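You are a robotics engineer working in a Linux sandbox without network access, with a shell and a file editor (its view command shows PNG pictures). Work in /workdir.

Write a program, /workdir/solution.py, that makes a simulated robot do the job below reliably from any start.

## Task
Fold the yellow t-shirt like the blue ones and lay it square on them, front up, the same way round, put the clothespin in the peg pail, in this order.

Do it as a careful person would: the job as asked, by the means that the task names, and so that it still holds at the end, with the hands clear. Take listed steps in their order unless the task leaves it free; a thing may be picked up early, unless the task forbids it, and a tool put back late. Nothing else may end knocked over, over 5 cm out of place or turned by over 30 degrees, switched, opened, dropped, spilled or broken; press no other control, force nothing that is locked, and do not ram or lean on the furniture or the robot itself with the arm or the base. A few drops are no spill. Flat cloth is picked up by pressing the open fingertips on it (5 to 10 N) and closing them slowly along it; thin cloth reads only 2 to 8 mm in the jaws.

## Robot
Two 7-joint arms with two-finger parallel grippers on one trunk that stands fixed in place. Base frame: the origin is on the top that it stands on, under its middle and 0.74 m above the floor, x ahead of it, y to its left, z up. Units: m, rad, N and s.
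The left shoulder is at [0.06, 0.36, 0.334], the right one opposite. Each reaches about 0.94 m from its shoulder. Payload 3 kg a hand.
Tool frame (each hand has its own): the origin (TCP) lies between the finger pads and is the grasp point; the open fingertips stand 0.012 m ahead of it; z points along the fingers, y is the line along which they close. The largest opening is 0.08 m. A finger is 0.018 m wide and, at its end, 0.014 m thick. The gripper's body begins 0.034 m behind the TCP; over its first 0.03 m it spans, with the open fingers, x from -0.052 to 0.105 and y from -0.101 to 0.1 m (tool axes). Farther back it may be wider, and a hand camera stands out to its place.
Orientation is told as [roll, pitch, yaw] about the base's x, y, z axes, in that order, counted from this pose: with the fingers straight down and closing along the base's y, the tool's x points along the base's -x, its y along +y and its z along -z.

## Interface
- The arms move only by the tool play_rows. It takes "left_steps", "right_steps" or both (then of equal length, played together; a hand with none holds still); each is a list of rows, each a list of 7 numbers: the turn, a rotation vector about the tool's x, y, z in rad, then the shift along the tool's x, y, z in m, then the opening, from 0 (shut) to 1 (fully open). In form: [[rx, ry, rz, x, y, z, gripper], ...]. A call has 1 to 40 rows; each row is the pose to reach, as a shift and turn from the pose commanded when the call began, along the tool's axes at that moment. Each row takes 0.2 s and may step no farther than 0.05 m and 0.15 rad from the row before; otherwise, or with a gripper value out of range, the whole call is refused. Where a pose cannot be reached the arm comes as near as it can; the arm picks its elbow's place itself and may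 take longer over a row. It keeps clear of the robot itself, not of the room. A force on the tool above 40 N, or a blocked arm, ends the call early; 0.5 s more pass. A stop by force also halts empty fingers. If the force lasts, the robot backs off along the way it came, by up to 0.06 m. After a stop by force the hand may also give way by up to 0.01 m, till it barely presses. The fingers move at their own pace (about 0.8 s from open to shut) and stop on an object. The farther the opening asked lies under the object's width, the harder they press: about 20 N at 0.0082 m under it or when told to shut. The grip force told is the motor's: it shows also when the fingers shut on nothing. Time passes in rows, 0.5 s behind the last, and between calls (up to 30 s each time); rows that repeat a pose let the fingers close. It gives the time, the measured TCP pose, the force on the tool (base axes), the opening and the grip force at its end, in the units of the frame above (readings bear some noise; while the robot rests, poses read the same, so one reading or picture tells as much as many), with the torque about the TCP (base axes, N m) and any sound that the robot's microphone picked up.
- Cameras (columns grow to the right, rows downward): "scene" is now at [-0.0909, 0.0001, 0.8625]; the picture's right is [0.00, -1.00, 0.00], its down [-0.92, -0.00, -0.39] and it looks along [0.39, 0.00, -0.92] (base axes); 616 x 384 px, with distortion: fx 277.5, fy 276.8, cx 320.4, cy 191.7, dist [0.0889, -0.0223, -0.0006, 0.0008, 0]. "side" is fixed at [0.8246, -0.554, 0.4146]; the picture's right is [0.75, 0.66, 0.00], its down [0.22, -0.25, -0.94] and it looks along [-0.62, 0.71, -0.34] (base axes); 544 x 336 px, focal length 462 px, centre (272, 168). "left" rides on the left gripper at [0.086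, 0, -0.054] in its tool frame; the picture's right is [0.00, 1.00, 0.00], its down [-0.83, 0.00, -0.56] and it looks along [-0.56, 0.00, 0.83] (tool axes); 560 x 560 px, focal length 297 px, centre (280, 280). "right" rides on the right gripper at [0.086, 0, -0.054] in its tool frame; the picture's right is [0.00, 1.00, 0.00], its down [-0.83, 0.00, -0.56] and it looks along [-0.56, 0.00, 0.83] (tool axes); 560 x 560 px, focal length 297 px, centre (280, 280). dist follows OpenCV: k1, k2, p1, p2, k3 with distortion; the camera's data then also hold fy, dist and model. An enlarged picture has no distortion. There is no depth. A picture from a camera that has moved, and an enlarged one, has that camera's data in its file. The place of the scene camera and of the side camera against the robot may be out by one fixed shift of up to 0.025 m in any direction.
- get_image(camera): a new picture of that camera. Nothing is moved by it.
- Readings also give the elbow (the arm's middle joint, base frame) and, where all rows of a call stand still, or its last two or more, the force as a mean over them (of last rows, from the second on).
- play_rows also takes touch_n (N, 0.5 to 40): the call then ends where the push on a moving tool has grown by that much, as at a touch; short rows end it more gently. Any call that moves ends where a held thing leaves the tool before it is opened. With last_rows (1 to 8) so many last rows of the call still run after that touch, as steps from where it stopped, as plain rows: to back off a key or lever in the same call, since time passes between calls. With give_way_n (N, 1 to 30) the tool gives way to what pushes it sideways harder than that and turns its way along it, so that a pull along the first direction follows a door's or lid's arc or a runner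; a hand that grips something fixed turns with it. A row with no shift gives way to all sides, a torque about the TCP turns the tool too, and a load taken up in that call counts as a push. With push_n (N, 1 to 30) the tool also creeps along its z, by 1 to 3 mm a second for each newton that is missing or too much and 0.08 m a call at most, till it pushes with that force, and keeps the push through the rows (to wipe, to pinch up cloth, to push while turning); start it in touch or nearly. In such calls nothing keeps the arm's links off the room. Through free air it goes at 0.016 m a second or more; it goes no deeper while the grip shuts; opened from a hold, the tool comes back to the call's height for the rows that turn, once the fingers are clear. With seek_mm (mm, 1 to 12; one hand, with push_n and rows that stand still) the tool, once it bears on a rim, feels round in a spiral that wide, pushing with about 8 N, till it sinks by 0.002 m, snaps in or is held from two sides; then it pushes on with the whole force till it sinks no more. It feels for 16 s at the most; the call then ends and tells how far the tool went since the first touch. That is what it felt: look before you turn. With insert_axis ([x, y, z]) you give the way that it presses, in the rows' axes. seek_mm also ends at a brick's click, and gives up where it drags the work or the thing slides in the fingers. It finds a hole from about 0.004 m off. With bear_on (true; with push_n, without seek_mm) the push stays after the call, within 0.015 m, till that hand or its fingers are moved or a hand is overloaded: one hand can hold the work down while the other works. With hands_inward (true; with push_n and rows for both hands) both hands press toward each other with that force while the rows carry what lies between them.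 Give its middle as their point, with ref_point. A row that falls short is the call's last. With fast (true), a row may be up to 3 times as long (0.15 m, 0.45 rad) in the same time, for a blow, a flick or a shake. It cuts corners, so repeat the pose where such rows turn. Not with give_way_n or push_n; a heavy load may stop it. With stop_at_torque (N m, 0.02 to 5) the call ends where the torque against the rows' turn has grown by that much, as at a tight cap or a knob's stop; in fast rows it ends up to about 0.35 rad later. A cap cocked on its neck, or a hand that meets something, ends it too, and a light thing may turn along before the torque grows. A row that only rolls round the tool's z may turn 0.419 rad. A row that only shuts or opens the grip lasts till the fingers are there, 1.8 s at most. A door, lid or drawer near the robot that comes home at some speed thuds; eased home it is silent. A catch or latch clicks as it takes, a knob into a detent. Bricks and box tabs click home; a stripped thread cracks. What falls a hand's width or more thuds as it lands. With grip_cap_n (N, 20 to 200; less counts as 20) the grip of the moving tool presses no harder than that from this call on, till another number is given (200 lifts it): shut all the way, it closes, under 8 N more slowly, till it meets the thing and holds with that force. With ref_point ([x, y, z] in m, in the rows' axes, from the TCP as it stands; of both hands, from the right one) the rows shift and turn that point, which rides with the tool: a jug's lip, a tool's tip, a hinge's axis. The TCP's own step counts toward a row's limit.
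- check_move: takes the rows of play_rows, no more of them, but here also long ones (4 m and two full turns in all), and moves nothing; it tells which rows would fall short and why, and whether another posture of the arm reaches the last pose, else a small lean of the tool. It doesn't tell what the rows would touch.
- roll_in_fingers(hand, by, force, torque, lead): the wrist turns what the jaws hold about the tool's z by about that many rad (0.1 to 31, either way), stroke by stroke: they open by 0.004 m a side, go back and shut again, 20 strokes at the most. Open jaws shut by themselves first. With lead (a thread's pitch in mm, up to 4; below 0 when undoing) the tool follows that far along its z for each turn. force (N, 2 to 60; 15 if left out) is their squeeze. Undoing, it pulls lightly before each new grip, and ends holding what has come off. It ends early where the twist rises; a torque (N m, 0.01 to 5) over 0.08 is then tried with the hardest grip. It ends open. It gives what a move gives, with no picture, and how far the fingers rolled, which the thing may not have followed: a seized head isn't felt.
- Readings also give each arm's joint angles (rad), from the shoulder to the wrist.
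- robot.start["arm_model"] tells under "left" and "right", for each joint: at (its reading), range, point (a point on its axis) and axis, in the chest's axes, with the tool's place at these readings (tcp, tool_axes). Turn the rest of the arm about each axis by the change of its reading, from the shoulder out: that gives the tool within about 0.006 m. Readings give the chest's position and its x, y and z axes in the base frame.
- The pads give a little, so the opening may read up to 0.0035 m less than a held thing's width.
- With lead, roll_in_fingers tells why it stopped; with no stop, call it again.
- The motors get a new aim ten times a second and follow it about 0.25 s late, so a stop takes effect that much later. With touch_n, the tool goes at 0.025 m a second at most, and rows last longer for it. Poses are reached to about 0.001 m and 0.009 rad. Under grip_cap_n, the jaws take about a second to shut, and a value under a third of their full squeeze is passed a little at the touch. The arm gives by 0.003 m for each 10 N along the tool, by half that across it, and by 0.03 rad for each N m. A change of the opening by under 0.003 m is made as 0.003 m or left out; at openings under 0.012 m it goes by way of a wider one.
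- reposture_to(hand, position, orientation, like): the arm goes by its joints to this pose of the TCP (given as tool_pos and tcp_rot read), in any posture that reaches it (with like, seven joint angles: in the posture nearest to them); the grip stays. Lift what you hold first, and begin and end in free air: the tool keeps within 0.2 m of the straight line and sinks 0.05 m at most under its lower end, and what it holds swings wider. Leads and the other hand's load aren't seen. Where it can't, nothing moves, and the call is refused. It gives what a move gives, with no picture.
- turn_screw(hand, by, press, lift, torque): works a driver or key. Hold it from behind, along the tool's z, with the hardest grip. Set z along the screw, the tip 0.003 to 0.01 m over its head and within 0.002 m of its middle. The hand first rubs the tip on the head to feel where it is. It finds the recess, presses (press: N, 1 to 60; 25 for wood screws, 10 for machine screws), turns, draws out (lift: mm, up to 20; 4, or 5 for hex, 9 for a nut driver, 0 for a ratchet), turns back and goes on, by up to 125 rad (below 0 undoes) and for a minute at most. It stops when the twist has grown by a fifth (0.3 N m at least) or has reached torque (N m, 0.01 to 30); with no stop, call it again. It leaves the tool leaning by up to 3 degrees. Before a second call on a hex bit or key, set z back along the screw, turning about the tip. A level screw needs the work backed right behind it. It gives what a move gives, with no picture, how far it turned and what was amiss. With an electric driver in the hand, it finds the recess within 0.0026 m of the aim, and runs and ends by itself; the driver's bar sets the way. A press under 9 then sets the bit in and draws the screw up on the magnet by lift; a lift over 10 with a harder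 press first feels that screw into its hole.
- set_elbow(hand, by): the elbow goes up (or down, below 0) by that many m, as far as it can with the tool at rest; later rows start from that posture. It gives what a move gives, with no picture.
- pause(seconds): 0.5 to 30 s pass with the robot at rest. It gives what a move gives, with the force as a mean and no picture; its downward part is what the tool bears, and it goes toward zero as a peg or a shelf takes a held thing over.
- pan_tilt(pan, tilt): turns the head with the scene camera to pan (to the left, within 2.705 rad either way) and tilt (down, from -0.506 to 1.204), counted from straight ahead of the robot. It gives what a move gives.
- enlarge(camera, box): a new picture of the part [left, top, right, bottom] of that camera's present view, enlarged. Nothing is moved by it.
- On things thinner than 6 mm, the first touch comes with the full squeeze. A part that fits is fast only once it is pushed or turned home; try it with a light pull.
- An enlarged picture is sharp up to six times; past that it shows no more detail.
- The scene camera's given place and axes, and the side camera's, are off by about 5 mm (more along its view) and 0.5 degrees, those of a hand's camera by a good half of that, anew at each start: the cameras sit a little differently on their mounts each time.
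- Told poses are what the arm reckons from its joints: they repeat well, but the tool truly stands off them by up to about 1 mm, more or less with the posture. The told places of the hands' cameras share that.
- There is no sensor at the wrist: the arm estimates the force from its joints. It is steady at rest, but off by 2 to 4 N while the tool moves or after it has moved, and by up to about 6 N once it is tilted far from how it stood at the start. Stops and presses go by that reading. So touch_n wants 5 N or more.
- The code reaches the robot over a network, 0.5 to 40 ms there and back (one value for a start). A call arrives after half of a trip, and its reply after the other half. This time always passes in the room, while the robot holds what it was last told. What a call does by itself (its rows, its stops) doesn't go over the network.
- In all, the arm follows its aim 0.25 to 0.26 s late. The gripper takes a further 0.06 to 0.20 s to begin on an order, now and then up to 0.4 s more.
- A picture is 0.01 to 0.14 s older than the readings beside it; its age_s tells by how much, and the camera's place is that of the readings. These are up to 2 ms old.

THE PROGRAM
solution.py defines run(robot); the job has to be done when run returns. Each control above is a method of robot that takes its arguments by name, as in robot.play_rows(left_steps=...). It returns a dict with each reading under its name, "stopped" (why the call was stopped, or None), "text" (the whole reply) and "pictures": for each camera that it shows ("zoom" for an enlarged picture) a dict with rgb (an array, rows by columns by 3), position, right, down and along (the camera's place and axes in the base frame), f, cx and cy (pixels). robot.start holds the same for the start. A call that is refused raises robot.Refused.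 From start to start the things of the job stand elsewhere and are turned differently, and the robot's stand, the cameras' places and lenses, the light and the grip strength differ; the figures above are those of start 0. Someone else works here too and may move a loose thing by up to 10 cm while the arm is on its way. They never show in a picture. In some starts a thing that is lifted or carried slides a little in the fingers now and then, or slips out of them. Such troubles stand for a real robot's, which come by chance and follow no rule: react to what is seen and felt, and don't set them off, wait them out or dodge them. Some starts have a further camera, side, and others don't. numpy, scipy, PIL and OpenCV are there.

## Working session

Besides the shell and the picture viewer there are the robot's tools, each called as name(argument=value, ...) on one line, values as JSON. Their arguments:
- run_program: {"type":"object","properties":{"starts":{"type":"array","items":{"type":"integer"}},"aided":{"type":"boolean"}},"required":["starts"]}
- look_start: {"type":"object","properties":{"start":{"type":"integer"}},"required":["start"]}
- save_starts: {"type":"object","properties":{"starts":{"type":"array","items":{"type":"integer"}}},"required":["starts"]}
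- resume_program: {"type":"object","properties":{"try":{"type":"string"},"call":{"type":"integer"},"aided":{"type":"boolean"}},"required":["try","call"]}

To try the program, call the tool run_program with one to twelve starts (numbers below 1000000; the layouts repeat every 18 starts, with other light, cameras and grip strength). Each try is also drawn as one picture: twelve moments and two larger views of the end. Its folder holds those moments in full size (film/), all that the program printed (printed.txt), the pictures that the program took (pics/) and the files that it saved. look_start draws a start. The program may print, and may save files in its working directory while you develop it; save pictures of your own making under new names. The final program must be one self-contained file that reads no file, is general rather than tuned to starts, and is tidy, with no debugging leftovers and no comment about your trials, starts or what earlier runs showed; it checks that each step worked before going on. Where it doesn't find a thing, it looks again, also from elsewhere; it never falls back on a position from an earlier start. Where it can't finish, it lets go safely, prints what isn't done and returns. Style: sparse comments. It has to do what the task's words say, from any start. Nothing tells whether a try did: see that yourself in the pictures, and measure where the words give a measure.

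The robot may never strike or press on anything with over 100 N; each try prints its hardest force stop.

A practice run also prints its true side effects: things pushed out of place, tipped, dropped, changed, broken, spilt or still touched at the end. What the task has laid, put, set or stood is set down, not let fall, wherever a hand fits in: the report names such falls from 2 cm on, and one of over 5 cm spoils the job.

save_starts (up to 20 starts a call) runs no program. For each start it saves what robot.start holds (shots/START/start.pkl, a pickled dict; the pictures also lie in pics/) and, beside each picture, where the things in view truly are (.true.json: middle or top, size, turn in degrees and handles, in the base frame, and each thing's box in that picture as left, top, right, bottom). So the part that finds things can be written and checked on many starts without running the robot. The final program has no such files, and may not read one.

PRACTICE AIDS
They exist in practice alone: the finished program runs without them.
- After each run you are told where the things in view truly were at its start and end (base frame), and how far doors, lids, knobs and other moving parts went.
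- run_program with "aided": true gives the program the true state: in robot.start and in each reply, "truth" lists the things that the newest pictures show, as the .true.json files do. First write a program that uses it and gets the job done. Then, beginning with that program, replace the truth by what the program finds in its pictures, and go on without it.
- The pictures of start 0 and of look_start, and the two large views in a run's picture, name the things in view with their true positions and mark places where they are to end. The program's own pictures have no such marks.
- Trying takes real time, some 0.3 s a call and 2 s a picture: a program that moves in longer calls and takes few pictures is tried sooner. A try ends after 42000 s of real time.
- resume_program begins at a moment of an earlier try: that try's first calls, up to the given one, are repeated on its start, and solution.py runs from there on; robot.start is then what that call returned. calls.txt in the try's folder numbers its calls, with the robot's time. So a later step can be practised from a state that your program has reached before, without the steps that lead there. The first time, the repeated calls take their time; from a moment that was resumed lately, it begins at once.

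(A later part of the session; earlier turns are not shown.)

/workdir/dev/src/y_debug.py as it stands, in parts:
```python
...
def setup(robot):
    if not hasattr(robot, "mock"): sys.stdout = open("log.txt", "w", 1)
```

run_program(starts=[0,3,5,12,17,7,13,16])

```text
start 0: the program ran to its end; ended at 50 s after 54 calls; force stops 0; side effects: none; picture: runs/018_start0/film.png
truly, at the start (base frame, m): small yellow t-shirt middle [0.354, -0.155, 0.002], its own corners (two of the hem, then the upper outer ends) [[0.604, -0.291, 0.002], [0.563, 0.039, 0.002], [0.209, 0.081, 0.003], [0.272, -0.42, 0.003]], the middle of its top edge [0.153, -0.18, 0.002], 100% lying open; clothespin middle [0.006, 0.215, 0.005], turned -131.0 degrees; peg pail middle [0.199, 0.224, 0.043], turned 154.0 degrees; small folded blue t-shirt middle [0.488, 0.245, 0.031], turned 86.0 degrees; small folded blue t-shirt middle [0.478, 0.246, 0.01], turned 83.0 degrees
truly, at the end (base frame, m): small yellow t-shirt middle [0.354, -0.155, 0.002], its own corners (two of the hem, then the upper outer ends) [[0.604, -0.291, 0.002], [0.563, 0.039, 0.002], [0.209, 0.081, 0.003], [0.272, -0.42, 0.003]], the middle of its top edge [0.153, -0.18, 0.002], 100% lying open; clothespin middle [0.208, 0.229, 0.01], turned -57.0 degrees; peg pail middle [0.199, 0.224, 0.043], turned 154.0 degrees; small folded blue t-shirt middle [0.488, 0.245, 0.031], turned 86.0 degrees; small folded blue t-shirt middle [0.478, 0.246, 0.01], turned 83.0 degrees
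, 0.016, -0.002, -0.349, 1.295]  err 0.001/0.00 F [1.0, 1.0, 0.0] op 0.0469 q [1.45, 0.68, 0.08, 2.08, -1.2, 0.13, 1.38] e [0.08, -0.1, 0.53]
t=29.1 wall=118 rows=2 stop=None
    r [0.023, 0.229, 0.016, 0.002, -0.358, 1.293]  err 0.001/0.01 F [2.0, 0.0, 0.0] op 0.0115 q [1.47, 0.68, 0.05, 2.08, -1.23, 0.11, 1.42] e [0.08, -0.1, 0.53]
-- snap 2 pin grasped
t=32.1 wall=135 rows=10 stop=None
    r [0.188, 0.158, 0.221, -0.005, -0.349, 1.293]  err 0.001/0.00 F [1.0, 0.0, -2.0] op 0.0115 q [0.55, 0.03, 0.77, 2.5, -0.11, 0.28, 0.13] e [0.09, -0.28, 0.65]
t=35.6 wall=151 rows=11 stop=None
    l [0.479, 0.591, 0.382, 0.0, -0.002, -2.643]  err 0.003/0.00 F [-0.0, -1.0, 1.0] op 0.0357 q [0.14, -0.29, -0.59, 2.2, -0.17, 1.19, -3.0] e [0.04, 0.41, 0.66]
## check text=every row is in reach
## release fall=0.053 pose=[0.202, 0.246, 0.056, 0.0, 0.0, 2.094, 0.0]
t=39.6 wall=170 rows=16 stop=None
    r [0.202, 0.246, 0.118, 0.0, 0.0, 2.091]  err 0.001/0.00 F [1.0, -0.0, -1.0] op 0.0115 q [0.79, 0.6, 0.58, 1.92, -0.48, 0.75, -0.44] e [0.2, -0.16, 0.56]
## rim at=[0.204, 0.226] inside=0.985 around=0.704
-- snap 3 over pail
## check text=every row is in reach
t=41.3 wall=182 rows=4 stop=None
    r [0.196, 0.24, 0.076, 0.0, 0.0, 2.1]  err 0.000/0.01 F [2.0, -0.0, 1.0] op 0.0115 q [0.82, 0.67, 0.54, 1.94, -0.53, 0.68, -0.41] e [0.2, -0.15, 0.54]
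t=42.4 wall=187 rows=3 stop=None
    r [0.196, 0.239, 0.056, 0.002, 0.0, 2.091]  err 0.001/0.00 F [0.0, -1.0, 1.0] op 0.0115 q [0.84, 0.71, 0.51, 1.92, -0.56, 0.65, -0.39] e [0.2, -0.14, 0.53]
t=43.3 wall=191 rows=2 stop=None
    r [0.196, 0.24, 0.056, 0.002, 0.0, 2.091]  err 0.000/0.00 F [0.0, -1.0, 0.0] op 0.0276 q [0.84, 0.71, 0.51, 1.92, -0.56, 0.65, -0.39] e [0.2, -0.14, 0.53]
t=44.4 wall=193 rows=3 stop=None
    r [0.197, 0.24, 0.119, 0.002, 0.0, 2.1]  err 0.001/0.01 F [-0.0, -0.0, -2.0] op 0.0276 q [0.78, 0.59, 0.59, 1.95, -0.47, 0.74, -0.45] e [0.19, -0.16, 0.56]
-- snap 4 released
t=46.1 wall=201 rows=5 stop=None
    r [0.348, 0.141, 0.22, 0.0, -0.003, 2.101]  err 0.001/0.01 F [-0.0, 1.0, -0.0] op 0.0276 q [0.39, 0.28, 0.68, 2.08, -0.23, 0.85, -0.89] e [0.18, -0.26, 0.62]
t=50.5 wall=213 rows=19 stop=None
    l [0.54, 0.36, 0.381, -0.002, 0.003, -3.143]  err 0.001/0.00 F [1.0, -2.0, 1.0] op 0.0357 q [0.39, -0.26, -0.36, 2.21, -0.1, 1.17, -3.06] e [0.07, 0.39, 0.66]
    r [0.515, -0.219, 0.382, -0.002, 0.005, 3.438]  err 0.004/0.00 F [-0.0, 1.0, -0.0] op 0.0357 q [0.08, -0.26, 0.2, 2.22, 0.06, 1.17, -3.18] e [0.06, -0.34, 0.66]

start 3: the program ran to its end; ended at 55 s after 47 calls; force stops 0; side effects: none; picture: runs/018_start3/film.png
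truly, at the start (base frame, m): small yellow t-shirt middle [0.374, -0.154, 0.002], its own corners (two of the hem, then the upper outer ends) [[0.576, -0.355, 0.002], [0.629, -0.027, 0.002], [0.301, 0.113, 0.003], [0.22, -0.385, 0.003]], the middle of its top edge [0.174, -0.122, 0.002], 100% lying open; clothespin middle [0.002, 0.194, 0.005], turned 46.0 degrees; peg pail middle [0.248, 0.344, 0.043], turned 65.0 degrees; small folded blue t-shirt middle [0.515, 0.28, 0.031], turned 81.0 degrees; small folded blue t-shirt middle [0.505, 0.284, 0.01], turned 79.0 degrees
truly, at the end (base frame, m): small yellow t-shirt middle [0.374, -0.154, 0.002], its own corners (two of the hem, then the upper outer ends) [[0.576, -0.355, 0.002], [0.629, -0.027, 0.002], [0.301, 0.113, 0.003], [0.22, -0.385, 0.003]], the middle of its top edge [0.174, -0.122, 0.002], 100% lying open; clothespin middle [0.256, 0.344, 0.01], turned 137.0 degrees; peg pail middle [0.248, 0.344, 0.043], turned 65.0 degrees; small folded blue t-shirt middle [0.515, 0.28, 0.031], turned 81.0 degrees; small folded blue t-shirt middle [0.505, 0.284, 0.01], turned 79.0 degrees
09]  err 0.000/0.00 F [-1.0, 1.0, 2.0] op 0.0412 q [0.72, 0.98, 0.92, 2.05, -1.18, 0.79, 1.39] e [0.23, -0.12, 0.47]
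t=33.6 wall=111 rows=2 stop=None
    r [0.003, 0.194, 0.013, 0.002, -0.004, 1.01]  err 0.000/0.00 F [-1.0, 1.0, 1.0] op 0.0113 q [0.72, 0.98, 0.92, 2.05, -1.2, 0.78, 1.4] e [0.24, -0.12, 0.47]
-- snap 2 pin grasped
t=36.6 wall=128 rows=10 stop=None
    r [0.174, 0.134, 0.22, 0.005, 0.004, 1.012]  err 0.001/0.00 F [-2.0, 0.0, 1.0] op 0.0113 q [-0.14, 0.77, 1.57, 2.27, -0.9, 1.08, 0.95] e [0.29, -0.31, 0.56]
t=39.3 wall=142 rows=11 stop=None
    l [0.481, 0.588, 0.38, -0.005, 0.0, -2.648]  err 0.002/0.01 F [-1.0, 0.0, 1.0] op 0.0361 q [-0.02, -0.27, -0.44, 2.21, -0.13, 1.18, -3.04] e [0.05, 0.4, 0.66]
## check text=every row is in reach
## release fall=0.048 pose=[0.26, 0.356, 0.056, 0.0, 0.0, 2.618, 0.0]
t=44.1 wall=162 rows=20 stop=None
    r [0.26, 0.356, 0.115, -0.003, 0.002, 2.618]  err 0.000/0.00 F [-3.0, -1.0, 1.0] op 0.0113 q [0.6, 1.32, 1.23, 1.25, -1.22, 1.34, -0.85] e [0.27, -0.12, 0.38]
## rim at=[0.256, 0.342] inside=0.975 around=0.595
-- snap 3 over pail
## check text=every row is in reach
t=45.7 wall=174 rows=3 stop=None
    r [0.255, 0.342, 0.076, -0.003, -0.002, 2.618]  err 0.001/0.00 F [-1.0, -0.0, 3.0] op 0.0113 q [0.57, 1.34, 1.18, 1.33, -1.24, 1.26, -0.82] e [0.28, -0.13, 0.38]
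t=46.8 wall=180 rows=3 stop=None
    r [0.256, 0.342, 0.056, 0.005, 0.004, 2.618]  err 0.000/0.00 F [-2.0, -2.0, 1.0] op 0.0113 q [0.58, 1.38, 1.18, 1.3, -1.27, 1.25, -0.82] e [0.28, -0.12, 0.36]
t=47.8 wall=183 rows=2 stop=None
    r [0.256, 0.342, 0.056, -0.004, -0.002, 2.618]  err 0.000/0.00 F [-1.0, -0.0, 1.0] op 0.0284 q [0.57, 1.38, 1.18, 1.31, -1.27, 1.24, -0.82] e [0.28, -0.12, 0.36]
t=49.0 wall=186 rows=3 stop=None
    r [0.256, 0.342, 0.115, 0.002, 0.004, 2.617]  err 0.001/0.00 F [-1.0, -0.0, 1.0] op 0.0284 q [0.55, 1.31, 1.24, 1.33, -1.23, 1.33, -0.82] e [0.29, -0.13, 0.39]
-- snap 4 released
t=50.7 wall=195 rows=5 stop=None
    r [0.374, 0.218, 0.22, 0.002, -0.003, 2.621]  err 0.001/0.00 F [-3.0, 0.0, 2.0] op 0.0284 q [0.06, 1.12, 1.42, 1.67, -1.13, 1.4, -0.96] e [0.34, -0.26, 0.46]
t=54.7 wall=205 rows=17 stop=None
    l [0.54, 0.36, 0.38, -0.004, -0.001, -3.142]  err 0.000/0.00 F [-1.0, 1.0, 0.0] op 0.0361 q [0.22, -0.24, -0.21, 2.21, -0.06, 1.18, -3.1] e [0.07, 0.38, 0.66]
    r [0.519, -0.219, 0.38, -0.003, 0.004, 3.445]  err 0.001/0.00 F [-2.0, -2.0, 2.0] op 0.0364 q [-1.1, 1.34, 2.06, 2.1, -1.11, 1.84, -2.32] e [0.26, -0.59, 0.44]

start 5: the program ran to its end; ended at 50 s after 39 calls; force stops 0; side effects: none; picture: runs/018_start5/film.png
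truly, at the start (base frame, m): small yellow t-shirt middle [0.36, -0.145, 0.002], its own corners (two of the hem, then the upper outer ends) [[0.613, -0.277, 0.002], [0.566, 0.053, 0.002], [0.211, 0.089, 0.003], [0.282, -0.411, 0.003]], the middle of its top edge [0.159, -0.173, 0.002], 100% lying open; clothespin middle [0.077, 0.225, 0.005], turned 90.0 degrees; peg pail middle [0.209, 0.248, 0.043], turned -83.0 degrees; small folded blue t-shirt middle [0.496, 0.315, 0.031], turned 76.0 degrees; small folded blue t-shirt middle [0.487, 0.315, 0.01], turned 74.0 degrees
truly, at the end (base frame, m): small yellow t-shirt middle [0.36, -0.145, 0.002], its own corners (two of the hem, then the upper outer ends) [[0.613, -0.277, 0.002], [0.566, 0.053, 0.002], [0.211, 0.089, 0.003], [0.282, -0.411, 0.003]], the middle of its top edge [0.159, -0.173, 0.002], 100% lying open; clothespin middle [0.215, 0.244, 0.009], turned 150.0 degrees; peg pail middle [0.209, 0.248, 0.043], turned -83.0 degrees; small folded blue t-shirt middle [0.496, 0.315, 0.031], turned 76.0 degrees; small folded blue t-shirt middle [0.487, 0.315, 0.01], turned 74.0 degrees
1.122]  err 0.001/0.00 F [-2.0, 0.0, -1.0] op 0.0476 q [1.71, 0.65, -0.26, 2.2, -0.89, -0.03, 1.3] e [0.05, -0.11, 0.54]
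t=28.7 wall=95 rows=2 stop=None
    r [0.076, 0.206, 0.017, -0.001, -0.344, 1.115]  err 0.001/0.01 F [-1.0, 2.0, 1.0] op 0.0115 q [1.69, 0.64, -0.24, 2.2, -0.88, -0.01, 1.29] e [0.05, -0.11, 0.54]
-- snap 2 pin grasped
t=31.4 wall=112 rows=10 stop=None
    r [0.241, 0.134, 0.219, 0.0, -0.352, 1.124]  err 0.001/0.00 F [-1.0, 1.0, 0.0] op 0.0115 q [1.03, 0.0, 0.18, 2.52, -0.12, 0.27, 0.2] e [0.09, -0.28, 0.65]
t=34.1 wall=125 rows=11 stop=None
    l [0.483, 0.591, 0.38, -0.002, -0.002, -2.639]  err 0.002/0.00 F [-0.0, 0.0, 1.0] op 0.0357 q [0.09, -0.27, -0.55, 2.2, -0.16, 1.18, -3.02] e [0.05, 0.4, 0.66]
## check text=every row is in reach
## release fall=0.039 pose=[0.223, 0.251, 0.056, 0.0, 0.0, 2.618, 0.0]
t=39.3 wall=150 rows=22 stop=None
    r [0.223, 0.251, 0.132, 0.002, -0.004, 2.618]  err 0.000/0.00 F [1.0, -0.0, 2.0] op 0.0113 q [1.07, 0.52, 0.25, 1.9, -0.18, 0.74, -1.19] e [0.15, -0.15, 0.57]
## rim at=[0.212, 0.246] inside=0.958 around=0.665
-- snap 3 over pail
## check text=every row is in reach
t=41.0 wall=161 rows=4 stop=None
    r [0.222, 0.241, 0.076, -0.002, 0.003, 2.619]  err 0.001/0.00 F [-0.0, 2.0, 1.0] op 0.0113 q [1.11, 0.61, 0.2, 1.93, -0.21, 0.62, -1.18] e [0.16, -0.13, 0.55]
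t=42.2 wall=165 rows=3 stop=None
    r [0.22, 0.24, 0.056, -0.002, 0.003, 2.619]  err 0.001/0.00 F [-1.0, 1.0, 3.0] op 0.0113 q [1.12, 0.65, 0.2, 1.92, -0.22, 0.59, -1.16] e [0.16, -0.12, 0.54]
t=43.1 wall=169 rows=2 stop=None
    r [0.221, 0.24, 0.056, 0.002, -0.005, 2.618]  err 0.000/0.00 F [-0.0, 1.0, 3.0] op 0.0283 q [1.1, 0.65, 0.2, 1.92, -0.21, 0.59, -1.17] e [0.16, -0.12, 0.54]
t=44.2 wall=172 rows=3 stop=None
    r [0.221, 0.24, 0.132, 0.002, -0.005, 2.618]  err 0.001/0.00 F [-1.0, 0.0, 2.0] op 0.0283 q [1.07, 0.5, 0.25, 1.94, -0.18, 0.72, -1.2] e [0.15, -0.16, 0.57]
-- snap 4 released
t=45.9 wall=180 rows=5 stop=None
    r [0.366, 0.141, 0.222, -0.001, 0.001, 2.618]  err 0.002/0.00 F [-2.0, 0.0, 0.0] op 0.0283 q [0.8, 0.25, 0.23, 2.05, -0.08, 0.85, -1.54] e [0.16, -0.24, 0.62]
t=50.0 wall=192 rows=14 stop=None
    l [0.54, 0.362, 0.379, -0.002, -0.005, -3.142]  err 0.002/0.00 F [-1.0, 1.0, 0.0] op 0.0357 q [0.34, -0.24, -0.32, 2.2, -0.08, 1.18, -3.08] e [0.07, 0.38, 0.66]
    r [0.517, -0.216, 0.382, 0.004, 0.004, 3.438]  err 0.003/0.00 F [-2.0, 2.0, 2.0] op 0.0363 q [0.52, -0.25, -0.19, 2.21, -0.06, 1.17, -3.09] e [0.07, -0.37, 0.66]

start 12: the program ran to its end; ended at 71 s after 47 calls; force stops 0; side effects: none; picture: runs/018_start12/film.png
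truly, at the start (base frame, m): small yellow t-shirt middle [0.36, -0.099, 0.002], its own corners (two of the hem, then the upper outer ends) [[0.632, -0.183, 0.002], [0.527, 0.133, 0.002], [0.178, 0.105, 0.002], [0.33, -0.374, 0.003]], the middle of its top edge [0.168, -0.162, 0.002], 100% lying open; clothespin middle [0.074, 0.193, 0.005], turned -140.0 degrees; peg pail middle [0.232, 0.315, 0.043], turned 10.0 degrees; small folded blue t-shirt middle [0.49, 0.344, 0.031], turned 79.0 degrees; small folded blue t-shirt middle [0.48, 0.346, 0.01], turned 76.0 degrees
truly, at the end (base frame, m): small yellow t-shirt middle [0.36, -0.099, 0.002], its own corners (two of the hem, then the upper outer ends) [[0.632, -0.183, 0.002], [0.527, 0.133, 0.002], [0.178, 0.105, 0.002], [0.33, -0.374, 0.003]], the middle of its top edge [0.168, -0.162, 0.002], 100% lying open; clothespin middle [0.241, 0.315, 0.009], turned 146.0 degrees; peg pail middle [0.232, 0.315, 0.043], turned 10.0 degrees; small folded blue t-shirt middle [0.49, 0.344, 0.031], turned 79.0 degrees; small folded blue t-shirt middle [0.48, 0.346, 0.01], turned 76.0 degrees
, 3.829]  err 0.001/0.00 F [-1.0, -2.0, 0.0] op 0.0329 q [0.71, 0.84, 0.84, 2.17, -1.56, 0.74, -1.12] e [0.22, -0.14, 0.5]
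t=45.1 wall=141 rows=2 stop=None
    r [0.056, 0.18, 0.016, 0.007, 0.3, 3.833]  err 0.001/0.01 F [1.0, -1.0, -1.0] op 0.0113 q [0.72, 0.84, 0.84, 2.17, -1.55, 0.75, -1.13] e [0.22, -0.14, 0.51]
-- snap 2 pin grasped
t=48.5 wall=158 rows=10 stop=None
    r [0.223, 0.119, 0.219, 0.0, 0.299, 3.826]  err 0.002/0.00 F [1.0, -0.0, -0.0] op 0.0113 q [-0.38, 0.4, 1.62, 2.45, -0.98, 0.68, -1.85] e [0.2, -0.33, 0.63]
t=52.1 wall=171 rows=11 stop=None
    l [0.48, 0.591, 0.381, 0.0, 0.0, -2.642]  err 0.002/0.00 F [-2.0, 2.0, -0.0] op 0.0354 q [0.03, -0.27, -0.49, 2.21, -0.14, 1.18, -3.04] e [0.05, 0.4, 0.66]
## check text=every row is in reach
## release fall=0.040 pose=[0.232, 0.334, 0.056, 0.0, 0.0, 2.618, 0.0]
t=57.2 wall=192 rows=19 stop=None
    r [0.233, 0.334, 0.13, -0.002, 0.0, 2.616]  err 0.001/0.00 F [2.0, -1.0, -0.0] op 0.0113 q [0.64, 1.05, 0.98, 1.44, -0.92, 1.14, -0.85] e [0.26, -0.13, 0.45]
## rim at=[0.234, 0.318] inside=0.956 around=0.695
-- snap 3 over pail
## check text=every row is in reach
t=59.0 wall=202 rows=4 stop=None
    r [0.224, 0.324, 0.076, -0.002, -0.004, 2.618]  err 0.001/0.00 F [-0.0, 0.0, 1.0] op 0.0113 q [0.65, 1.09, 0.92, 1.5, -0.96, 1.04, -0.81] e [0.26, -0.13, 0.44]
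t=60.9 wall=208 rows=3 stop=None
    r [0.225, 0.324, 0.057, 0.005, 0.001, 2.618]  err 0.001/0.00 F [-0.0, -0.0, 1.0] op 0.0113 q [0.67, 1.12, 0.9, 1.47, -0.96, 1.03, -0.81] e [0.26, -0.12, 0.42]
t=62.6 wall=212 rows=2 stop=None
    r [0.224, 0.323, 0.054, -0.007, 0.005, 2.618]  err 0.002/0.01 F [1.0, -0.0, 1.0] op 0.0283 q [0.66, 1.12, 0.89, 1.49, -0.98, 1.01, -0.8] e [0.26, -0.12, 0.42]
t=63.7 wall=216 rows=3 stop=None
    r [0.225, 0.324, 0.13, -0.002, -0.002, 2.618]  err 0.001/0.00 F [0.0, -1.0, -1.0] op 0.0283 q [0.61, 1.02, 0.98, 1.51, -0.91, 1.11, -0.83] e [0.26, -0.14, 0.46]
-- snap 4 released
t=65.5 wall=222 rows=5 stop=None
    r [0.355, 0.203, 0.22, 0.003, -0.006, 2.62]  err 0.001/0.01 F [-1.0, 0.0, -1.0] op 0.0283 q [0.11, 0.78, 1.18, 1.8, -0.79, 1.14, -1.06] e [0.29, -0.26, 0.54]
t=70.5 wall=233 rows=17 stop=None
    l [0.54, 0.36, 0.381, -0.002, -0.002, -3.145]  err 0.001/0.00 F [0.0, 1.0, 1.0] op 0.0354 q [0.28, -0.24, -0.26, 2.2, -0.07, 1.18, -3.09] e [0.07, 0.38, 0.66]
    r [0.518, -0.217, 0.382, 0.005, 0.004, 3.44]  err 0.003/0.00 F [-1.0, -1.0, 0.0] op 0.0363 q [-1.27, 1.01, 2.0, 2.13, -0.89, 1.59, -2.45] e [0.21, -0.58, 0.53]

start 17: the program ran to its end; ended at 77 s after 72 calls; force stops 0; side effects: none; picture: runs/018_start17/film.png
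truly, at the start (base frame, m): small yellow t-shirt middle [0.356, -0.142, 0.002], its own corners (two of the hem, then the upper outer ends) [[0.591, -0.303, 0.002], [0.583, 0.03, 0.002], [0.235, 0.107, 0.003], [0.247, -0.397, 0.002]], the middle of its top edge [0.153, -0.147, 0.002], 100% lying open; clothespin middle [0.01, 0.203, 0.005], turned -32.0 degrees; peg pail middle [0.247, 0.377, 0.043], turned 103.0 degrees; small folded blue t-shirt middle [0.491, 0.221, 0.031], turned 100.0 degrees; small folded blue t-shirt middle [0.48, 0.209, 0.01], turned 97.0 degrees
truly, at the end (base frame, m): small yellow t-shirt middle [0.356, -0.142, 0.002], its own corners (two of the hem, then the upper outer ends) [[0.591, -0.303, 0.002], [0.583, 0.03, 0.002], [0.235, 0.107, 0.003], [0.247, -0.397, 0.002]], the middle of its top edge [0.153, -0.147, 0.002], 100% lying open; clothespin middle [0.239, 0.374, 0.009], turned 31.0 degrees; peg pail middle [0.247, 0.377, 0.043], turned 103.0 degrees; small folded blue t-shirt middle [0.491, 0.221, 0.031], turned 100.0 degrees; small folded blue t-shirt middle [0.48, 0.209, 0.01], turned 97.0 degrees
.358]  err 0.001/0.00 F [-1.0, -1.0, 1.0] op 0.034 q [1.31, 0.55, 0.17, 2.29, 1.1, 0.21, -1.98] e [0.11, -0.13, 0.56]
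t=53.5 wall=195 rows=2 stop=None
    r [0.129, 0.152, 0.016, 0.005, -0.355, 2.355]  err 0.001/0.00 F [-1.0, -1.0, 2.0] op 0.0113 q [1.3, 0.55, 0.18, 2.28, 1.1, 0.21, -1.99] e [0.11, -0.13, 0.56]
-- snap 4 pin grasped
t=56.2 wall=207 rows=10 stop=None
    r [0.298, 0.091, 0.22, 0.0, -0.349, 2.356]  err 0.001/0.00 F [-3.0, -0.0, -0.0] op 0.0113 q [1.14, 0.03, -0.12, 2.38, 0.53, 0.73, -1.74] e [0.11, -0.28, 0.65]
t=59.7 wall=221 rows=11 stop=None
    l [0.481, 0.591, 0.38, -0.001, -0.005, -2.643]  err 0.001/0.00 F [1.0, 2.0, -0.0] op 0.0359 q [0.14, -0.29, -0.59, 2.2, -0.17, 1.19, -3.01] e [0.04, 0.41, 0.66]
## check text=every row is in reach
## release fall=0.039 pose=[0.277, 0.399, 0.056, 0.0, 0.0, 3.665, 0.0]
t=65.0 wall=240 rows=20 stop=None
    r [0.277, 0.399, 0.132, 0.001, 0.004, 3.662]  err 0.001/0.00 F [-1.0, -0.0, -1.0] op 0.0113 q [1.26, 1.06, 0.05, 0.92, -0.05, 1.16, -2.35] e [0.15, -0.06, 0.42]
## rim at=[0.254, 0.382] inside=0.987 around=0.563
-- snap 5 over pail
## check text=every row is in reach
t=67.4 wall=253 rows=4 stop=None
    r [0.264, 0.387, 0.077, -0.002, -0.005, 3.668]  err 0.001/0.00 F [-2.0, 0.0, 2.0] op 0.0113 q [1.04, 1.12, 0.45, 1.04, -0.46, 1.07, -2.19] e [0.19, -0.07, 0.4]
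t=68.5 wall=257 rows=3 stop=None
    r [0.263, 0.387, 0.055, 0.002, 0.0, 3.668]  err 0.001/0.00 F [-1.0, -0.0, 2.0] op 0.0113 q [1.05, 1.16, 0.44, 1.03, -0.47, 1.04, -2.18] e [0.19, -0.07, 0.39]
t=69.4 wall=260 rows=2 stop=None
    r [0.263, 0.387, 0.056, 0.002, 0.0, 3.668]  err 0.001/0.00 F [-2.0, 1.0, 2.0] op 0.0283 q [1.05, 1.16, 0.44, 1.03, -0.47, 1.04, -2.18] e [0.19, -0.06, 0.39]
t=70.8 wall=263 rows=4 stop=None
    r [0.263, 0.387, 0.132, 0.002, 0.002, 3.66]  err 0.000/0.01 F [-2.0, -1.0, 0.0] op 0.0283 q [1.03, 1.03, 0.47, 1.06, -0.44, 1.14, -2.18] e [0.19, -0.08, 0.43]
-- snap 6 released
t=72.5 wall=270 rows=5 stop=None
    r [0.379, 0.251, 0.219, -0.005, 0.0, 3.662]  err 0.001/0.00 F [-0.0, -1.0, 0.0] op 0.0283 q [0.64, 0.61, 0.55, 1.59, -0.35, 1.04, -2.37] e [0.22, -0.18, 0.55]
t=77.4 wall=280 rows=18 stop=None
    l [0.541, 0.36, 0.379, 0.002, 0.004, -3.14]  err 0.001/0.00 F [1.0, -0.0, 0.0] op 0.0359 q [0.39, -0.25, -0.36, 2.21, -0.09, 1.17, -3.06] e [0.07, 0.39, 0.66]
    r [0.521, -0.216, 0.381, 0.002, 0.0, 3.447]  err 0.003/0.01 F [-1.0, -0.0, -1.0] op 0.0362 q [0.02, -0.24, 0.26, 2.2, 0.06, 1.18, -3.2] e [0.06, -0.34, 0.66]

start 7: the program ran to its end; ended at 55 s after 46 calls; force stops 0; side effects: none; picture: runs/018_start7/film.png
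truly, at the start (base frame, m): small yellow t-shirt middle [0.339, 0.109, 0.002], its own corners (two of the hem, then the upper outer ends) [[0.408, -0.168, 0.002], [0.623, 0.086, 0.002], [0.414, 0.375, 0.003], [0.089, -0.01, 0.003]], the middle of its top edge [0.184, 0.24, 0.002], 100% lying open; clothespin middle [0.219, 0.595, 0.005], turned 127.0 degrees; peg pail middle [0.41, 0.525, 0.043], turned -109.0 degrees; small folded blue t-shirt middle [0.703, 0.369, 0.031], turned 57.0 degrees; small folded blue t-shirt middle [0.687, 0.368, 0.01], turned 54.0 degrees
truly, at the end (base frame, m): small yellow t-shirt middle [0.339, 0.109, 0.002], its own corners (two of the hem, then the upper outer ends) [[0.408, -0.168, 0.002], [0.623, 0.086, 0.002], [0.414, 0.375, 0.003], [0.089, -0.01, 0.003]], the middle of its top edge [0.184, 0.24, 0.002], 100% lying open; clothespin middle [0.415, 0.524, 0.009], turned -180.0 degrees; peg pail middle [0.41, 0.525, 0.043], turned -109.0 degrees; small folded blue t-shirt middle [0.703, 0.369, 0.031], turned 57.0 degrees; small folded blue t-shirt middle [0.687, 0.368, 0.01], turned 54.0 degrees
  r [0.54, -0.36, 0.38, -0.001, 0.002, 3.138]  err 0.001/0.00 F [1.0, 1.0, -1.0] op 0.0365 q [0.69, -0.3, -0.63, 2.21, -0.19, 1.18, -2.99] e [0.07, -0.42, 0.66]
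## check text=every row is in reach
## release fall=0.035 pose=[0.435, 0.546, 0.056, 0.0, 0.0, 0.0, 0.0]
t=36.9 wall=127 rows=17 stop=None
    l [0.436, 0.546, 0.143, -0.004, -0.002, -0.004]  err 0.001/0.00 F [0.0, -0.0, 0.0] op 0.0115 q [-1.19, -0.02, 0.73, 2.66, 0.03, 0.49, -0.49] e [0.13, 0.39, 0.65]
## rim at=[0.41, 0.524] inside=0.989 around=0.891
-- snap 3 over pail
t=38.7 wall=138 rows=5 stop=None
    l [0.472, 0.369, 0.22, 0.005, 0.0, -0.002]  err 0.001/0.00 F [-1.0, 1.0, -2.0] op 0.0115 q [-0.92, -0.36, 0.92, 2.63, 0.41, 0.78, -0.32] e [0.07, 0.27, 0.65]
## check text=every row is in reach
## release fall=0.035 pose=[0.417, 0.524, 0.056, 0.0, 0.0, 0.0, 0.0]
t=40.9 wall=148 rows=7 stop=None
    l [0.417, 0.524, 0.144, 0.002, -0.002, -0.0]  err 0.001/0.00 F [-0.0, 1.0, 0.0] op 0.0115 q [-1.17, -0.11, 0.78, 2.75, 0.17, 0.48, -0.55] e [0.12, 0.36, 0.66]
## rim at=[0.41, 0.524] inside=0.969 around=0.834
-- snap 4 over pail
## check text=every row is in reach
t=42.8 wall=159 rows=5 stop=None
    l [0.417, 0.524, 0.075, -0.004, -0.002, -0.0]  err 0.001/0.00 F [-1.0, 0.0, 1.0] op 0.0115 q [-1.14, 0.2, 0.61, 2.72, -0.41, 0.28, -0.14] e [0.16, 0.46, 0.63]
t=44.0 wall=164 rows=3 stop=None
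    l [0.417, 0.524, 0.056, 0.005, 0.003, 0.002]  err 0.000/0.00 F [-0.0, 0.0, -1.0] op 0.0115 q [-1.03, 0.26, 0.48, 2.7, -0.56, 0.24, -0.02] e [0.17, 0.47, 0.62]
t=44.9 wall=167 rows=2 stop=None
    l [0.417, 0.524, 0.056, -0.003, 0.0, 0.002]  err 0.000/0.00 F [-1.0, -1.0, -1.0] op 0.0276 q [-1.05, 0.27, 0.49, 2.7, -0.54, 0.24, -0.04] e [0.17, 0.47, 0.62]
t=46.2 wall=171 rows=4 stop=None
    l [0.417, 0.524, 0.144, -0.003, 0.0, 0.002]  err 0.000/0.00 F [0.0, -1.0, -2.0] op 0.0276 q [-1.29, -0.12, 0.89, 2.74, 0.21, 0.48, -0.58] e [0.13, 0.35, 0.65]
-- snap 5 released
t=48.1 wall=179 rows=5 stop=None
    l [0.461, 0.349, 0.22, 0.003, -0.002, -0.005]  err 0.001/0.00 F [0.0, 2.0, -1.0] op 0.0276 q [-0.92, -0.45, 0.98, 2.66, 0.52, 0.81, -0.36] e [0.06, 0.24, 0.64]
t=55.4 wall=195 rows=34 stop=None
    l [0.541, 0.36, 0.379, 0.002, -0.005, -3.14]  err 0.001/0.00 F [-1.0, 0.0, -1.0] op 0.0355 q [-0.35, -0.24, 0.32, 2.2, 0.09, 1.18, -3.21] e [0.07, 0.34, 0.66]
    r [0.518, -0.218, 0.38, 0.002, -0.002, 3.447]  err 0.001/0.01 F [-0.0, 0.0, -1.0] op 0.0365 q [0.83, -0.27, -0.48, 2.2, -0.14, 1.18, -3.04] e [0.08, -0.4, 0.66]

start 13: the program ran to its end; ended at 60 s after 55 calls; force stops 0; side effects: none; picture: runs/018_start13/film.png
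truly, at the start (base frame, m): small yellow t-shirt middle [0.312, 0.089, 0.002], its own corners (two of the hem, then the upper outer ends) [[0.358, -0.192, 0.002], [0.594, 0.043, 0.002], [0.41, 0.349, 0.003], [0.053, -0.008, 0.003]], the middle of its top edge [0.169, 0.233, 0.002], 100% lying open; clothespin middle [0.273, 0.488, 0.005], turned 107.0 degrees; peg pail middle [0.449, 0.504, 0.043], turned 93.0 degrees; small folded blue t-shirt middle [0.674, 0.318, 0.031], turned 29.0 degrees
truly, at the end (base frame, m): small yellow t-shirt middle [0.312, 0.089, 0.002], its own corners (two of the hem, then the upper outer ends) [[0.358, -0.192, 0.002], [0.594, 0.043, 0.002], [0.41, 0.349, 0.003], [0.053, -0.008, 0.003]], the middle of its top edge [0.169, 0.233, 0.002], 100% lying open; clothespin middle [0.273, 0.488, 0.005], turned 107.0 degrees; peg pail middle [0.449, 0.504, 0.043], turned 93.0 degrees; small folded blue t-shirt middle [0.674, 0.318, 0.031], turned 29.0 degrees; small folded blue t-shirt middle [0.667, 0.324, 0.01], turned 26.0 degrees
036 q [-0.16, -0.24, 0.15, 2.21, 0.04, 1.17, -3.18] e [0.07, 0.35, 0.66]
    r [0.519, -0.217, 0.379, 0.003, -0.002, 3.44]  err 0.001/0.00 F [-1.0, -2.0, -2.0] op 0.0363 q [0.96, -0.29, -0.6, 2.2, -0.18, 1.18, -3.0] e [0.08, -0.41, 0.66]
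t=52.1 wall=184 rows=11 stop=None
    l [0.427, 0.668, 0.38, -0.003, 0.002, -2.44]  err 0.001/0.00 F [-1.0, -0.0, 2.0] op 0.036 q [-0.51, -0.24, -0.17, 2.21, -0.05, 1.17, -3.1] e [0.06, 0.37, 0.66]
## check text=right hand would fall short: row 12 (row 12: the arm would meet the robot's body; short by 0.009 m and 0.0 rad; another posture of the arm reaches the last pose)
## check text=right hand would fall short: row 11 (row 11: the arm would meet the robot's body; short by 0.029 m and 0.0 rad; another posture of the arm reaches the last pose)
## check text=right hand would fall short: row 11, 12 (row 11: the arm would meet the other arm; short by 0.071 m and 0.0 rad; no clear posture reaches the last pose from here)
t=55.9 wall=198 rows=11 stop=None
    l [0.54, 0.362, 0.381, 0.004, -0.002, -3.136]  err 0.003/0.01 F [-1.0, 2.0, 2.0] op 0.036 q [-0.19, -0.24, 0.17, 2.2, 0.05, 1.18, -3.18] e [0.07, 0.35, 0.66]
    r [0.519, -0.218, 0.38, 0.005, -0.002, 3.44]  err 0.001/0.00 F [-0.0, -2.0, -1.0] op 0.0363 q [0.96, -0.29, -0.6, 2.2, -0.18, 1.19, -3.0] e [0.08, -0.41, 0.66]
put away: neither hand reaches the clothespin
-- snap 4 failed
t=57.4 wall=204 rows=1 stop=None
    l [0.54, 0.362, 0.381, 0.002, -0.002, -3.136]  err 0.000/0.00 F [-1.0, 2.0, 2.0] op 0.033 q [-0.19, -0.24, 0.17, 2.2, 0.05, 1.18, -3.18] e [0.07, 0.35, 0.66]
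    r [0.519, -0.218, 0.38, -0.004, 0.0, 3.44]  err 0.000/0.01 F [-0.0, -0.0, -1.0] op 0.0333 q [0.96, -0.29, -0.61, 2.2, -0.17, 1.18, -3.0] e [0.08, -0.41, 0.66]
t=58.1 wall=207 rows=1 stop=None
    l [0.54, 0.362, 0.381, 0.002, -0.002, -3.136]  err 0.000/0.00 F [-1.0, 2.0, 2.0] op 0.033 q [-0.19, -0.24, 0.17, 2.2, 0.05, 1.18, -3.18] e [0.07, 0.35, 0.66]
    r [0.519, -0.218, 0.38, 0.011, 0.0, 3.44]  err 0.000/0.01 F [0.0, 0.0, -0.0] op 0.0333 q [0.96, -0.29, -0.6, 2.2, -0.18, 1.19, -2.99] e [0.08, -0.41, 0.66]
not done: neither hand reaches the clothespin
t=59.8 wall=211 rows=6 stop=None
    l [0.54, 0.36, 0.381, 0.002, -0.002, -3.145]  err 0.001/0.00 F [0.0, 2.0, 4.0] op 0.036 q [-0.19, -0.24, 0.17, 2.2, 0.05, 1.18, -3.18] e [0.07, 0.35, 0.66]
    r [0.518, -0.218, 0.38, 0.002, 0.0, 3.44]  err 0.000/0.00 F [0.0, -0.0, -0.0] op 0.0363 q [0.96, -0.29, -0.6, 2.2, -0.18, 1.18, -3.0] e [0.08, -0.41, 0.66]

start 16: the program ran to its end; ended at 55 s after 40 calls; force stops 0; side effects: none; picture: runs/018_start16/film.png
truly, at the start (base frame, m): small yellow t-shirt middle [0.318, 0.074, 0.002], its own corners (two of the hem, then the upper outer ends) [[0.374, -0.206, 0.002], [0.601, 0.037, 0.002], [0.406, 0.336, 0.003], [0.062, -0.033, 0.003]], the middle of its top edge [0.17, 0.212, 0.002], 100% lying open; clothespin middle [0.202, 0.533, 0.005], turned -102.0 degrees; peg pail middle [0.479, 0.499, 0.043], turned 33.0 degrees; small folded blue t-shirt middle [0.707, 0.327, 0.031], turned 53.0 degrees; small folded blue t-shirt middle [0.692, 0.328, 0.01], turned 51.0 degrees
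truly, at the end (base frame, m): small yellow t-shirt middle [0.318, 0.074, 0.002], its own corners (two of the hem, then the upper outer ends) [[0.374, -0.206, 0.002], [0.601, 0.037, 0.002], [0.406, 0.336, 0.003], [0.062, -0.033, 0.003]], the middle of its top edge [0.17, 0.212, 0.002], 100% lying open; clothespin middle [0.471, 0.497, 0.009], turned 30.0 degrees; peg pail middle [0.479, 0.499, 0.043], turned 33.0 degrees; small folded blue t-shirt middle [0.707, 0.327, 0.031], turned 53.0 degrees; small folded blue t-shirt middle [0.692, 0.328, 0.01], turned 51.0 degrees
, -0.007, -0.348, -2.216]  err 0.001/0.01 F [-1.0, 1.0, 0.0] op 0.0467 q [-0.48, 0.23, -0.33, 2.94, 0.31, 0.35, -3.34] e [0.18, 0.45, 0.62]
t=26.9 wall=86 rows=2 stop=None
    l [0.205, 0.545, 0.016, -0.001, -0.351, -2.218]  err 0.000/0.00 F [-2.0, 2.0, 0.0] op 0.0114 q [-0.48, 0.23, -0.32, 2.94, 0.32, 0.35, -3.35] e [0.18, 0.45, 0.62]
-- snap 2 pin grasped
t=30.0 wall=107 rows=12 stop=None
    l [0.387, 0.405, 0.22, 0.005, -0.353, -2.222]  err 0.001/0.00 F [-1.0, 0.0, -2.0] op 0.0114 q [-0.12, -0.34, -0.13, 2.71, 0.21, 1.05, -2.58] e [0.03, 0.37, 0.66]
t=31.7 wall=115 rows=6 stop=None
    r [0.54, -0.36, 0.38, 0.0, 0.004, 3.145]  err 0.000/0.00 F [-1.0, 0.0, 0.0] op 0.0357 q [0.76, -0.31, -0.69, 2.2, -0.22, 1.19, -2.97] e [0.07, -0.42, 0.65]
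## check text=every row is in reach
## release fall=0.039 pose=[0.453, 0.499, 0.056, 0.0, 0.0, 0.524, 0.0]
t=38.9 wall=146 rows=32 stop=None
    l [0.453, 0.5, 0.133, 0.0, -0.003, 0.52]  err 0.001/0.00 F [-0.0, -1.0, -1.0] op 0.011 q [-0.79, 0.02, 0.44, 2.68, -0.02, 0.45, 0.19] e [0.14, 0.39, 0.65]
## rim at=[0.478, 0.502] inside=0.999 around=0.681
-- snap 3 over pail
## check text=every row is in reach
t=40.6 wall=158 rows=4 stop=None
    l [0.468, 0.496, 0.076, 0.002, 0.005, 0.527]  err 0.001/0.00 F [-1.0, 2.0, 1.0] op 0.011 q [-0.8, 0.24, 0.42, 2.61, -0.32, 0.33, 0.44] e [0.19, 0.44, 0.62]
t=41.8 wall=163 rows=3 stop=None
    l [0.47, 0.498, 0.056, 0.002, -0.003, 0.52]  err 0.001/0.00 F [-1.0, 1.0, 1.0] op 0.011 q [-0.75, 0.31, 0.35, 2.59, -0.4, 0.28, 0.49] e [0.2, 0.46, 0.61]
t=42.7 wall=166 rows=2 stop=None
    l [0.469, 0.496, 0.056, 0.002, -0.004, 0.528]  err 0.001/0.00 F [-0.0, 2.0, 1.0] op 0.0281 q [-0.75, 0.31, 0.35, 2.6, -0.4, 0.27, 0.5] e [0.2, 0.45, 0.61]
t=43.8 wall=168 rows=3 stop=None
    l [0.469, 0.497, 0.132, 0.0, 0.0, 0.518]  err 0.000/0.01 F [-1.0, 1.0, -2.0] op 0.0281 q [-0.87, 0.05, 0.53, 2.63, -0.06, 0.46, 0.24] e [0.15, 0.4, 0.65]
-- snap 4 released
t=46.3 wall=179 rows=5 stop=None
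    l [0.489, 0.324, 0.22, -0.002, 0.002, 0.531]  err 0.003/0.01 F [-0.0, 1.0, -1.0] op 0.0281 q [-0.65, -0.24, 0.75, 2.59, 0.24, 0.74, 0.44] e [0.08, 0.31, 0.65]
t=55.4 wall=200 rows=39 stop=None
    l [0.54, 0.358, 0.38, 0.002, -0.002, -3.145]  err 0.002/0.00 F [-0.0, -0.0, -1.0] op 0.0361 q [-0.1, -0.24, 0.1, 2.21, 0.03, 1.18, -3.16] e [0.07, 0.35, 0.66]
    r [0.519, -0.218, 0.38, 0.0, -0.003, 3.438]  err 0.000/0.00 F [0.0, 1.0, 1.0] op 0.0357 q [0.89, -0.28, -0.55, 2.2, -0.15, 1.19, -3.02] e [0.08, -0.4, 0.66]
```

```bash
cd /workdir; sed -i 's/if not hasattr(robot, "mock"): sys.stdout/if type(robot).__name__ != "Mock": sys.stdout/' dev/src/y_debug.py; for s in 13 12 17; do echo == $s; grep "^##\|^put\|^not\|TEXT" runs/018_start$s/printed.txt | grep -v "pile\|moved" | sed 's/## check text=//; s/hand would fall short//; s/the arm would meet//; s/posture.*//' | cut -c1-130 | uniq -c | head -42; done; for s in 0 3 5 7 16; do echo $s $(grep "## grasp\|## pin at\|## pail" runs/018_start$s/printed.txt | tr '\n' ' ') checks $(grep -c "## check" runs/018_start$s/printed.txt); done
```

```text
== 13
      1 ## room table=[0.303, -0.301] angle=315.202 pail=[0.456, 0.568] error=[0.002, 0.006, 0.0]
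      1 ## pail at=[0.428, 0.52]
      1 ## pin? at=[-0.058, 0.046] sides=[0.037, 0.048] ring=0.296 allowed=1.000
      1 ## pin? at=[0.269, 0.49] sides=[0.02, 0.075] ring=0.995 allowed=1.000
      1 left : row 12, 13, 14, 15, 16, 17, 18, 19, 20 (row 12: joint 2, 7 at its end (1 is at the shoulder); short by 0.004 m and 1.466 ra
      1 right : row 12 (row 12:  the robot's body; short by 0.009 m and 0.0 rad; another 
      1 right : row 11, 12 (row 11:  the robot's body; short by 0.028 m and 0.0 rad; another 
      1 right : row 10, 11, 12 (row 10:  the other arm; short by 0.004 m and 0.0 rad; no clear 
      1 put away: neither hand reaches the clothespin
      1 ## pail at=[0.428, 0.52]
      1 ## pin? at=[-0.051, 0.045] sides=[0.054, 0.034] ring=0.321 allowed=1.000
      1 ## pin? at=[0.268, 0.491] sides=[0.02, 0.073] ring=0.995 allowed=1.000
      1 right : row 12 (row 12:  the robot's body; short by 0.01 m and 0.0 rad; another 
      1 right : row 11, 12 (row 11:  the robot's body; short by 0.028 m and 0.0 rad; another 
      1 right : row 11, 12 (row 11:  the other arm; short by 0.072 m and 0.0 rad; no clear 
      1 put away: neither hand reaches the clothespin
      1 ## pail at=[0.428, 0.52]
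      1 ## pin? at=[-0.052, 0.046] sides=[0.052, 0.032] ring=0.315 allowed=1.000
      1 ## pin? at=[0.268, 0.491] sides=[0.02, 0.074] ring=1.000 allowed=1.000
      1 right : row 12 (row 12:  the robot's body; short by 0.009 m and 0.0 rad; another 
      1 right : row 11 (row 11:  the robot's body; short by 0.029 m and 0.0 rad; another 
      1 right : row 11, 12 (row 11:  the other arm; short by 0.071 m and 0.0 rad; no clear 
      1 put away: neither hand reaches the clothespin
      1 not done: neither hand reaches the clothespin
== 12
      1 ## room table=[0.679, 0.001] angle=0.110 pail=[0.246, 0.324] error=[-0.001, 0.024, 0.0]
      1 ## pail at=[0.242, 0.328]
      1 ## pin? at=[0.071, 0.188] sides=[0.062, 0.027] ring=0.688 allowed=1.000
      1 ## pin? at=[0.068, 0.191] sides=[0.066, 0.016] ring=1.000 allowed=1.000
      1 right : row 10 (row 10:  the robot's body; short by 0.016 m and 0.0 rad; no clear 
      1 right : row 9 (row 9:  the robot's body; short by 0.01 m and 0.0 rad; another 
      1 every row is in reach
      1 ## grasp hand=right grip=[0.0, -0.35, 0.0]
      1 ## pin? at=[0.073, 0.188] sides=[0.074, 0.013] ring=0.991 allowed=1.000
      1 ## pin? at=[0.202, 0.101] sides=[0.094, 0.029] ring=0.540 allowed=1.000
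      1 ## pin? at=[0.458, 0.115] sides=[0.118, 0.02] ring=0.523 allowed=1.000
      1 ## pin at=[0.073, 0.188] angle=39.094 shift=0.006
      1 right : row 2 (row 2:  the robot's body; short by 0.007 m and 0.0 rad; no clear 
      1 right : row 17 (row 17:  the robot's body; short by 0.021 m and 0.0 rad; no clear 
      1 every row is in reach
      1 ## grasp hand=right grip=[3.142, 0.3, -0.02]
      1 ## pin? at=[0.071, 0.193] sides=[0.07, 0.014] ring=1.000 allowed=1.000
      1 ## pin at=[0.071, 0.193] angle=39.289 shift=0.005
      2 every row is in reach
      1 ## release fall=0.040 pose=[0.232, 0.334, 0.056, 0.0, 0.0, 2.618, 0.0]
      1 ## rim at=[0.234, 0.318] inside=0.956 around=0.695
      1 every row is in reach
== 17
      1 ## room table=[0.673, -0.006] angle=-0.476 pail=[0.282, 0.394] error=[0.004, -0.013, 0.0]
      1 ## pail at=[0.268, 0.394]
      1 ## pin? at=[-0.011, 0.217] sides=[0.034, 0.018] ring=0.611 allowed=1.000
      1 ## pin? at=[0.023, 0.196] sides=[0.016, 0.077] ring=0.739 allowed=1.000
      1 right : row 13, 14, 15, 16, 17, 18, 19, 20 (row 13: joint 2, 7 at its end (1 is at the shoulder); short by 0.004 m and 0.925 rad; 
      1 right : row 11 (row 11:  the robot's body; short by 0.025 m and 0.0 rad; no clear 
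      1 right : row 12, 13, 14, 15, 16, 17, 18, 19 (row 12: joint 2, 7 at its end (1 is at the shoulder); short by 0.004 m and 0.925 rad; 
      1 right : row 13, 14, 15, 16, 17, 18, 19, 20 (row 13: joint 2, 7 at its end (1 is at the shoulder); short by 0.004 m and 0.89 rad; n
      1 right : row 13, 14, 15, 16, 17, 18, 19 (row 13: joint 2, 7 at its end (1 is at the shoulder); short by 0.004 m and 0.873 rad; no c
      1 right : row 10, 11 (row 10:  the robot's body; short by 0.014 m and 0.0 rad; no clear 
      1 right : row 12, 13, 14, 15, 16, 17, 18, 19 (row 12: joint 2, 7 at its end (1 is at the shoulder); short by 0.004 m and 0.89 rad; n
      1 right : row 11, 12, 13 (row 11: joint 1, 2 at its end (1 is at the shoulder); short by 0.013 m and 0.0 rad; another 
      1 right : row 10, 11 (row 10:  the other arm; short by 0.068 m and 0.0 rad; no clear 
      1 right : row 11, 12, 13, 14, 15, 16, 17, 18 (row 11: joint 2, 7 at its end (1 is at the shoulder); short by 0.004 m and 0.925 rad; 
      1 right : row 9, 10, 11, 12 (row 9: joint 1 at its end (1 is at the shoulder); short by 0.042 m and 0.0 rad; another 
      1 every row is in reach
      1 ## grasp hand=right grip=[-0.225, -0.35, -0.02]
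      1 ## pin? at=[0.016, 0.199] sides=[0.014, 0.078] ring=1.000 allowed=1.000
      1 ## pin at=[0.016, 0.199] angle=147.265 shift=0.008
      1 every row is in reach
      1     TEXT time: 30.4 | left_tool_pos: [0.1875, 0.8197, 0.381] | left_tcp_rot: [-0.002, -0.002, -1.84] | left_contact_force: [2.6, -
      1 put away: a move was stopped: stopped in row 8 (right hand): the held thing left the tool; the commanded pose is now the measured 
      1 ## pail at=[0.268, 0.394]
      1 ## pin? at=[0.12, 0.164] sides=[0.017, 0.077] ring=0.909 allowed=1.000
      1 right : row 13, 14, 15, 16, 17, 18, 21 (row 13: joint 2, 7 at its end (1 is at the shoulder); short by 0.004 m and 1.1 rad; anothe
      1 every row is in reach
      1 ## grasp hand=right grip=[0.0, -0.35, -0.02]
      1 ## pin? at=[0.115, 0.166] sides=[0.013, 0.078] ring=1.000 allowed=1.000
      1 ## pin at=[0.115, 0.166] angle=135.000 shift=0.005
      2 every row is in reach
      1 ## release fall=0.039 pose=[0.277, 0.399, 0.056, 0.0, 0.0, 3.665, 0.0]
      1 ## rim at=[0.254, 0.382] inside=0.987 around=0.563
      1 every row is in reach
0 ## pail at=[0.21, 0.232] ## grasp hand=right grip=[0.45, -0.35, 0.02] ## pin at=[0.01, 0.214] angle=48.366 shift=0.007 checks 19
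3 ## pail at=[0.26, 0.356] ## grasp hand=right grip=[0.0, 0.0, 0.0] ## pin at=[0.003, 0.194] angle=45.000 shift=0.004 ## grasp hand=right grip=[0.225, 0.0, 0.0] ## pin at=[0.004, 0.194] angle=45.000 shift=0.001 checks 9
5 ## pail at=[0.214, 0.256] ## grasp hand=right grip=[-0.45, -0.35, -0.02] ## pin at=[0.076, 0.226] angle=90.000 shift=0.000 checks 4
7 ## pail at=[0.428, 0.546] ## grasp hand=left grip=[3.367, 0.6, -0.02] ## pin at=[0.218, 0.594] angle=126.027 shift=0.007 checks 5
16 ## pail at=[0.462, 0.504] ## grasp hand=left grip=[2.692, -0.35, 0.02] ## pin at=[0.201, 0.526] angle=78.690 shift=0.002 checks 5
```

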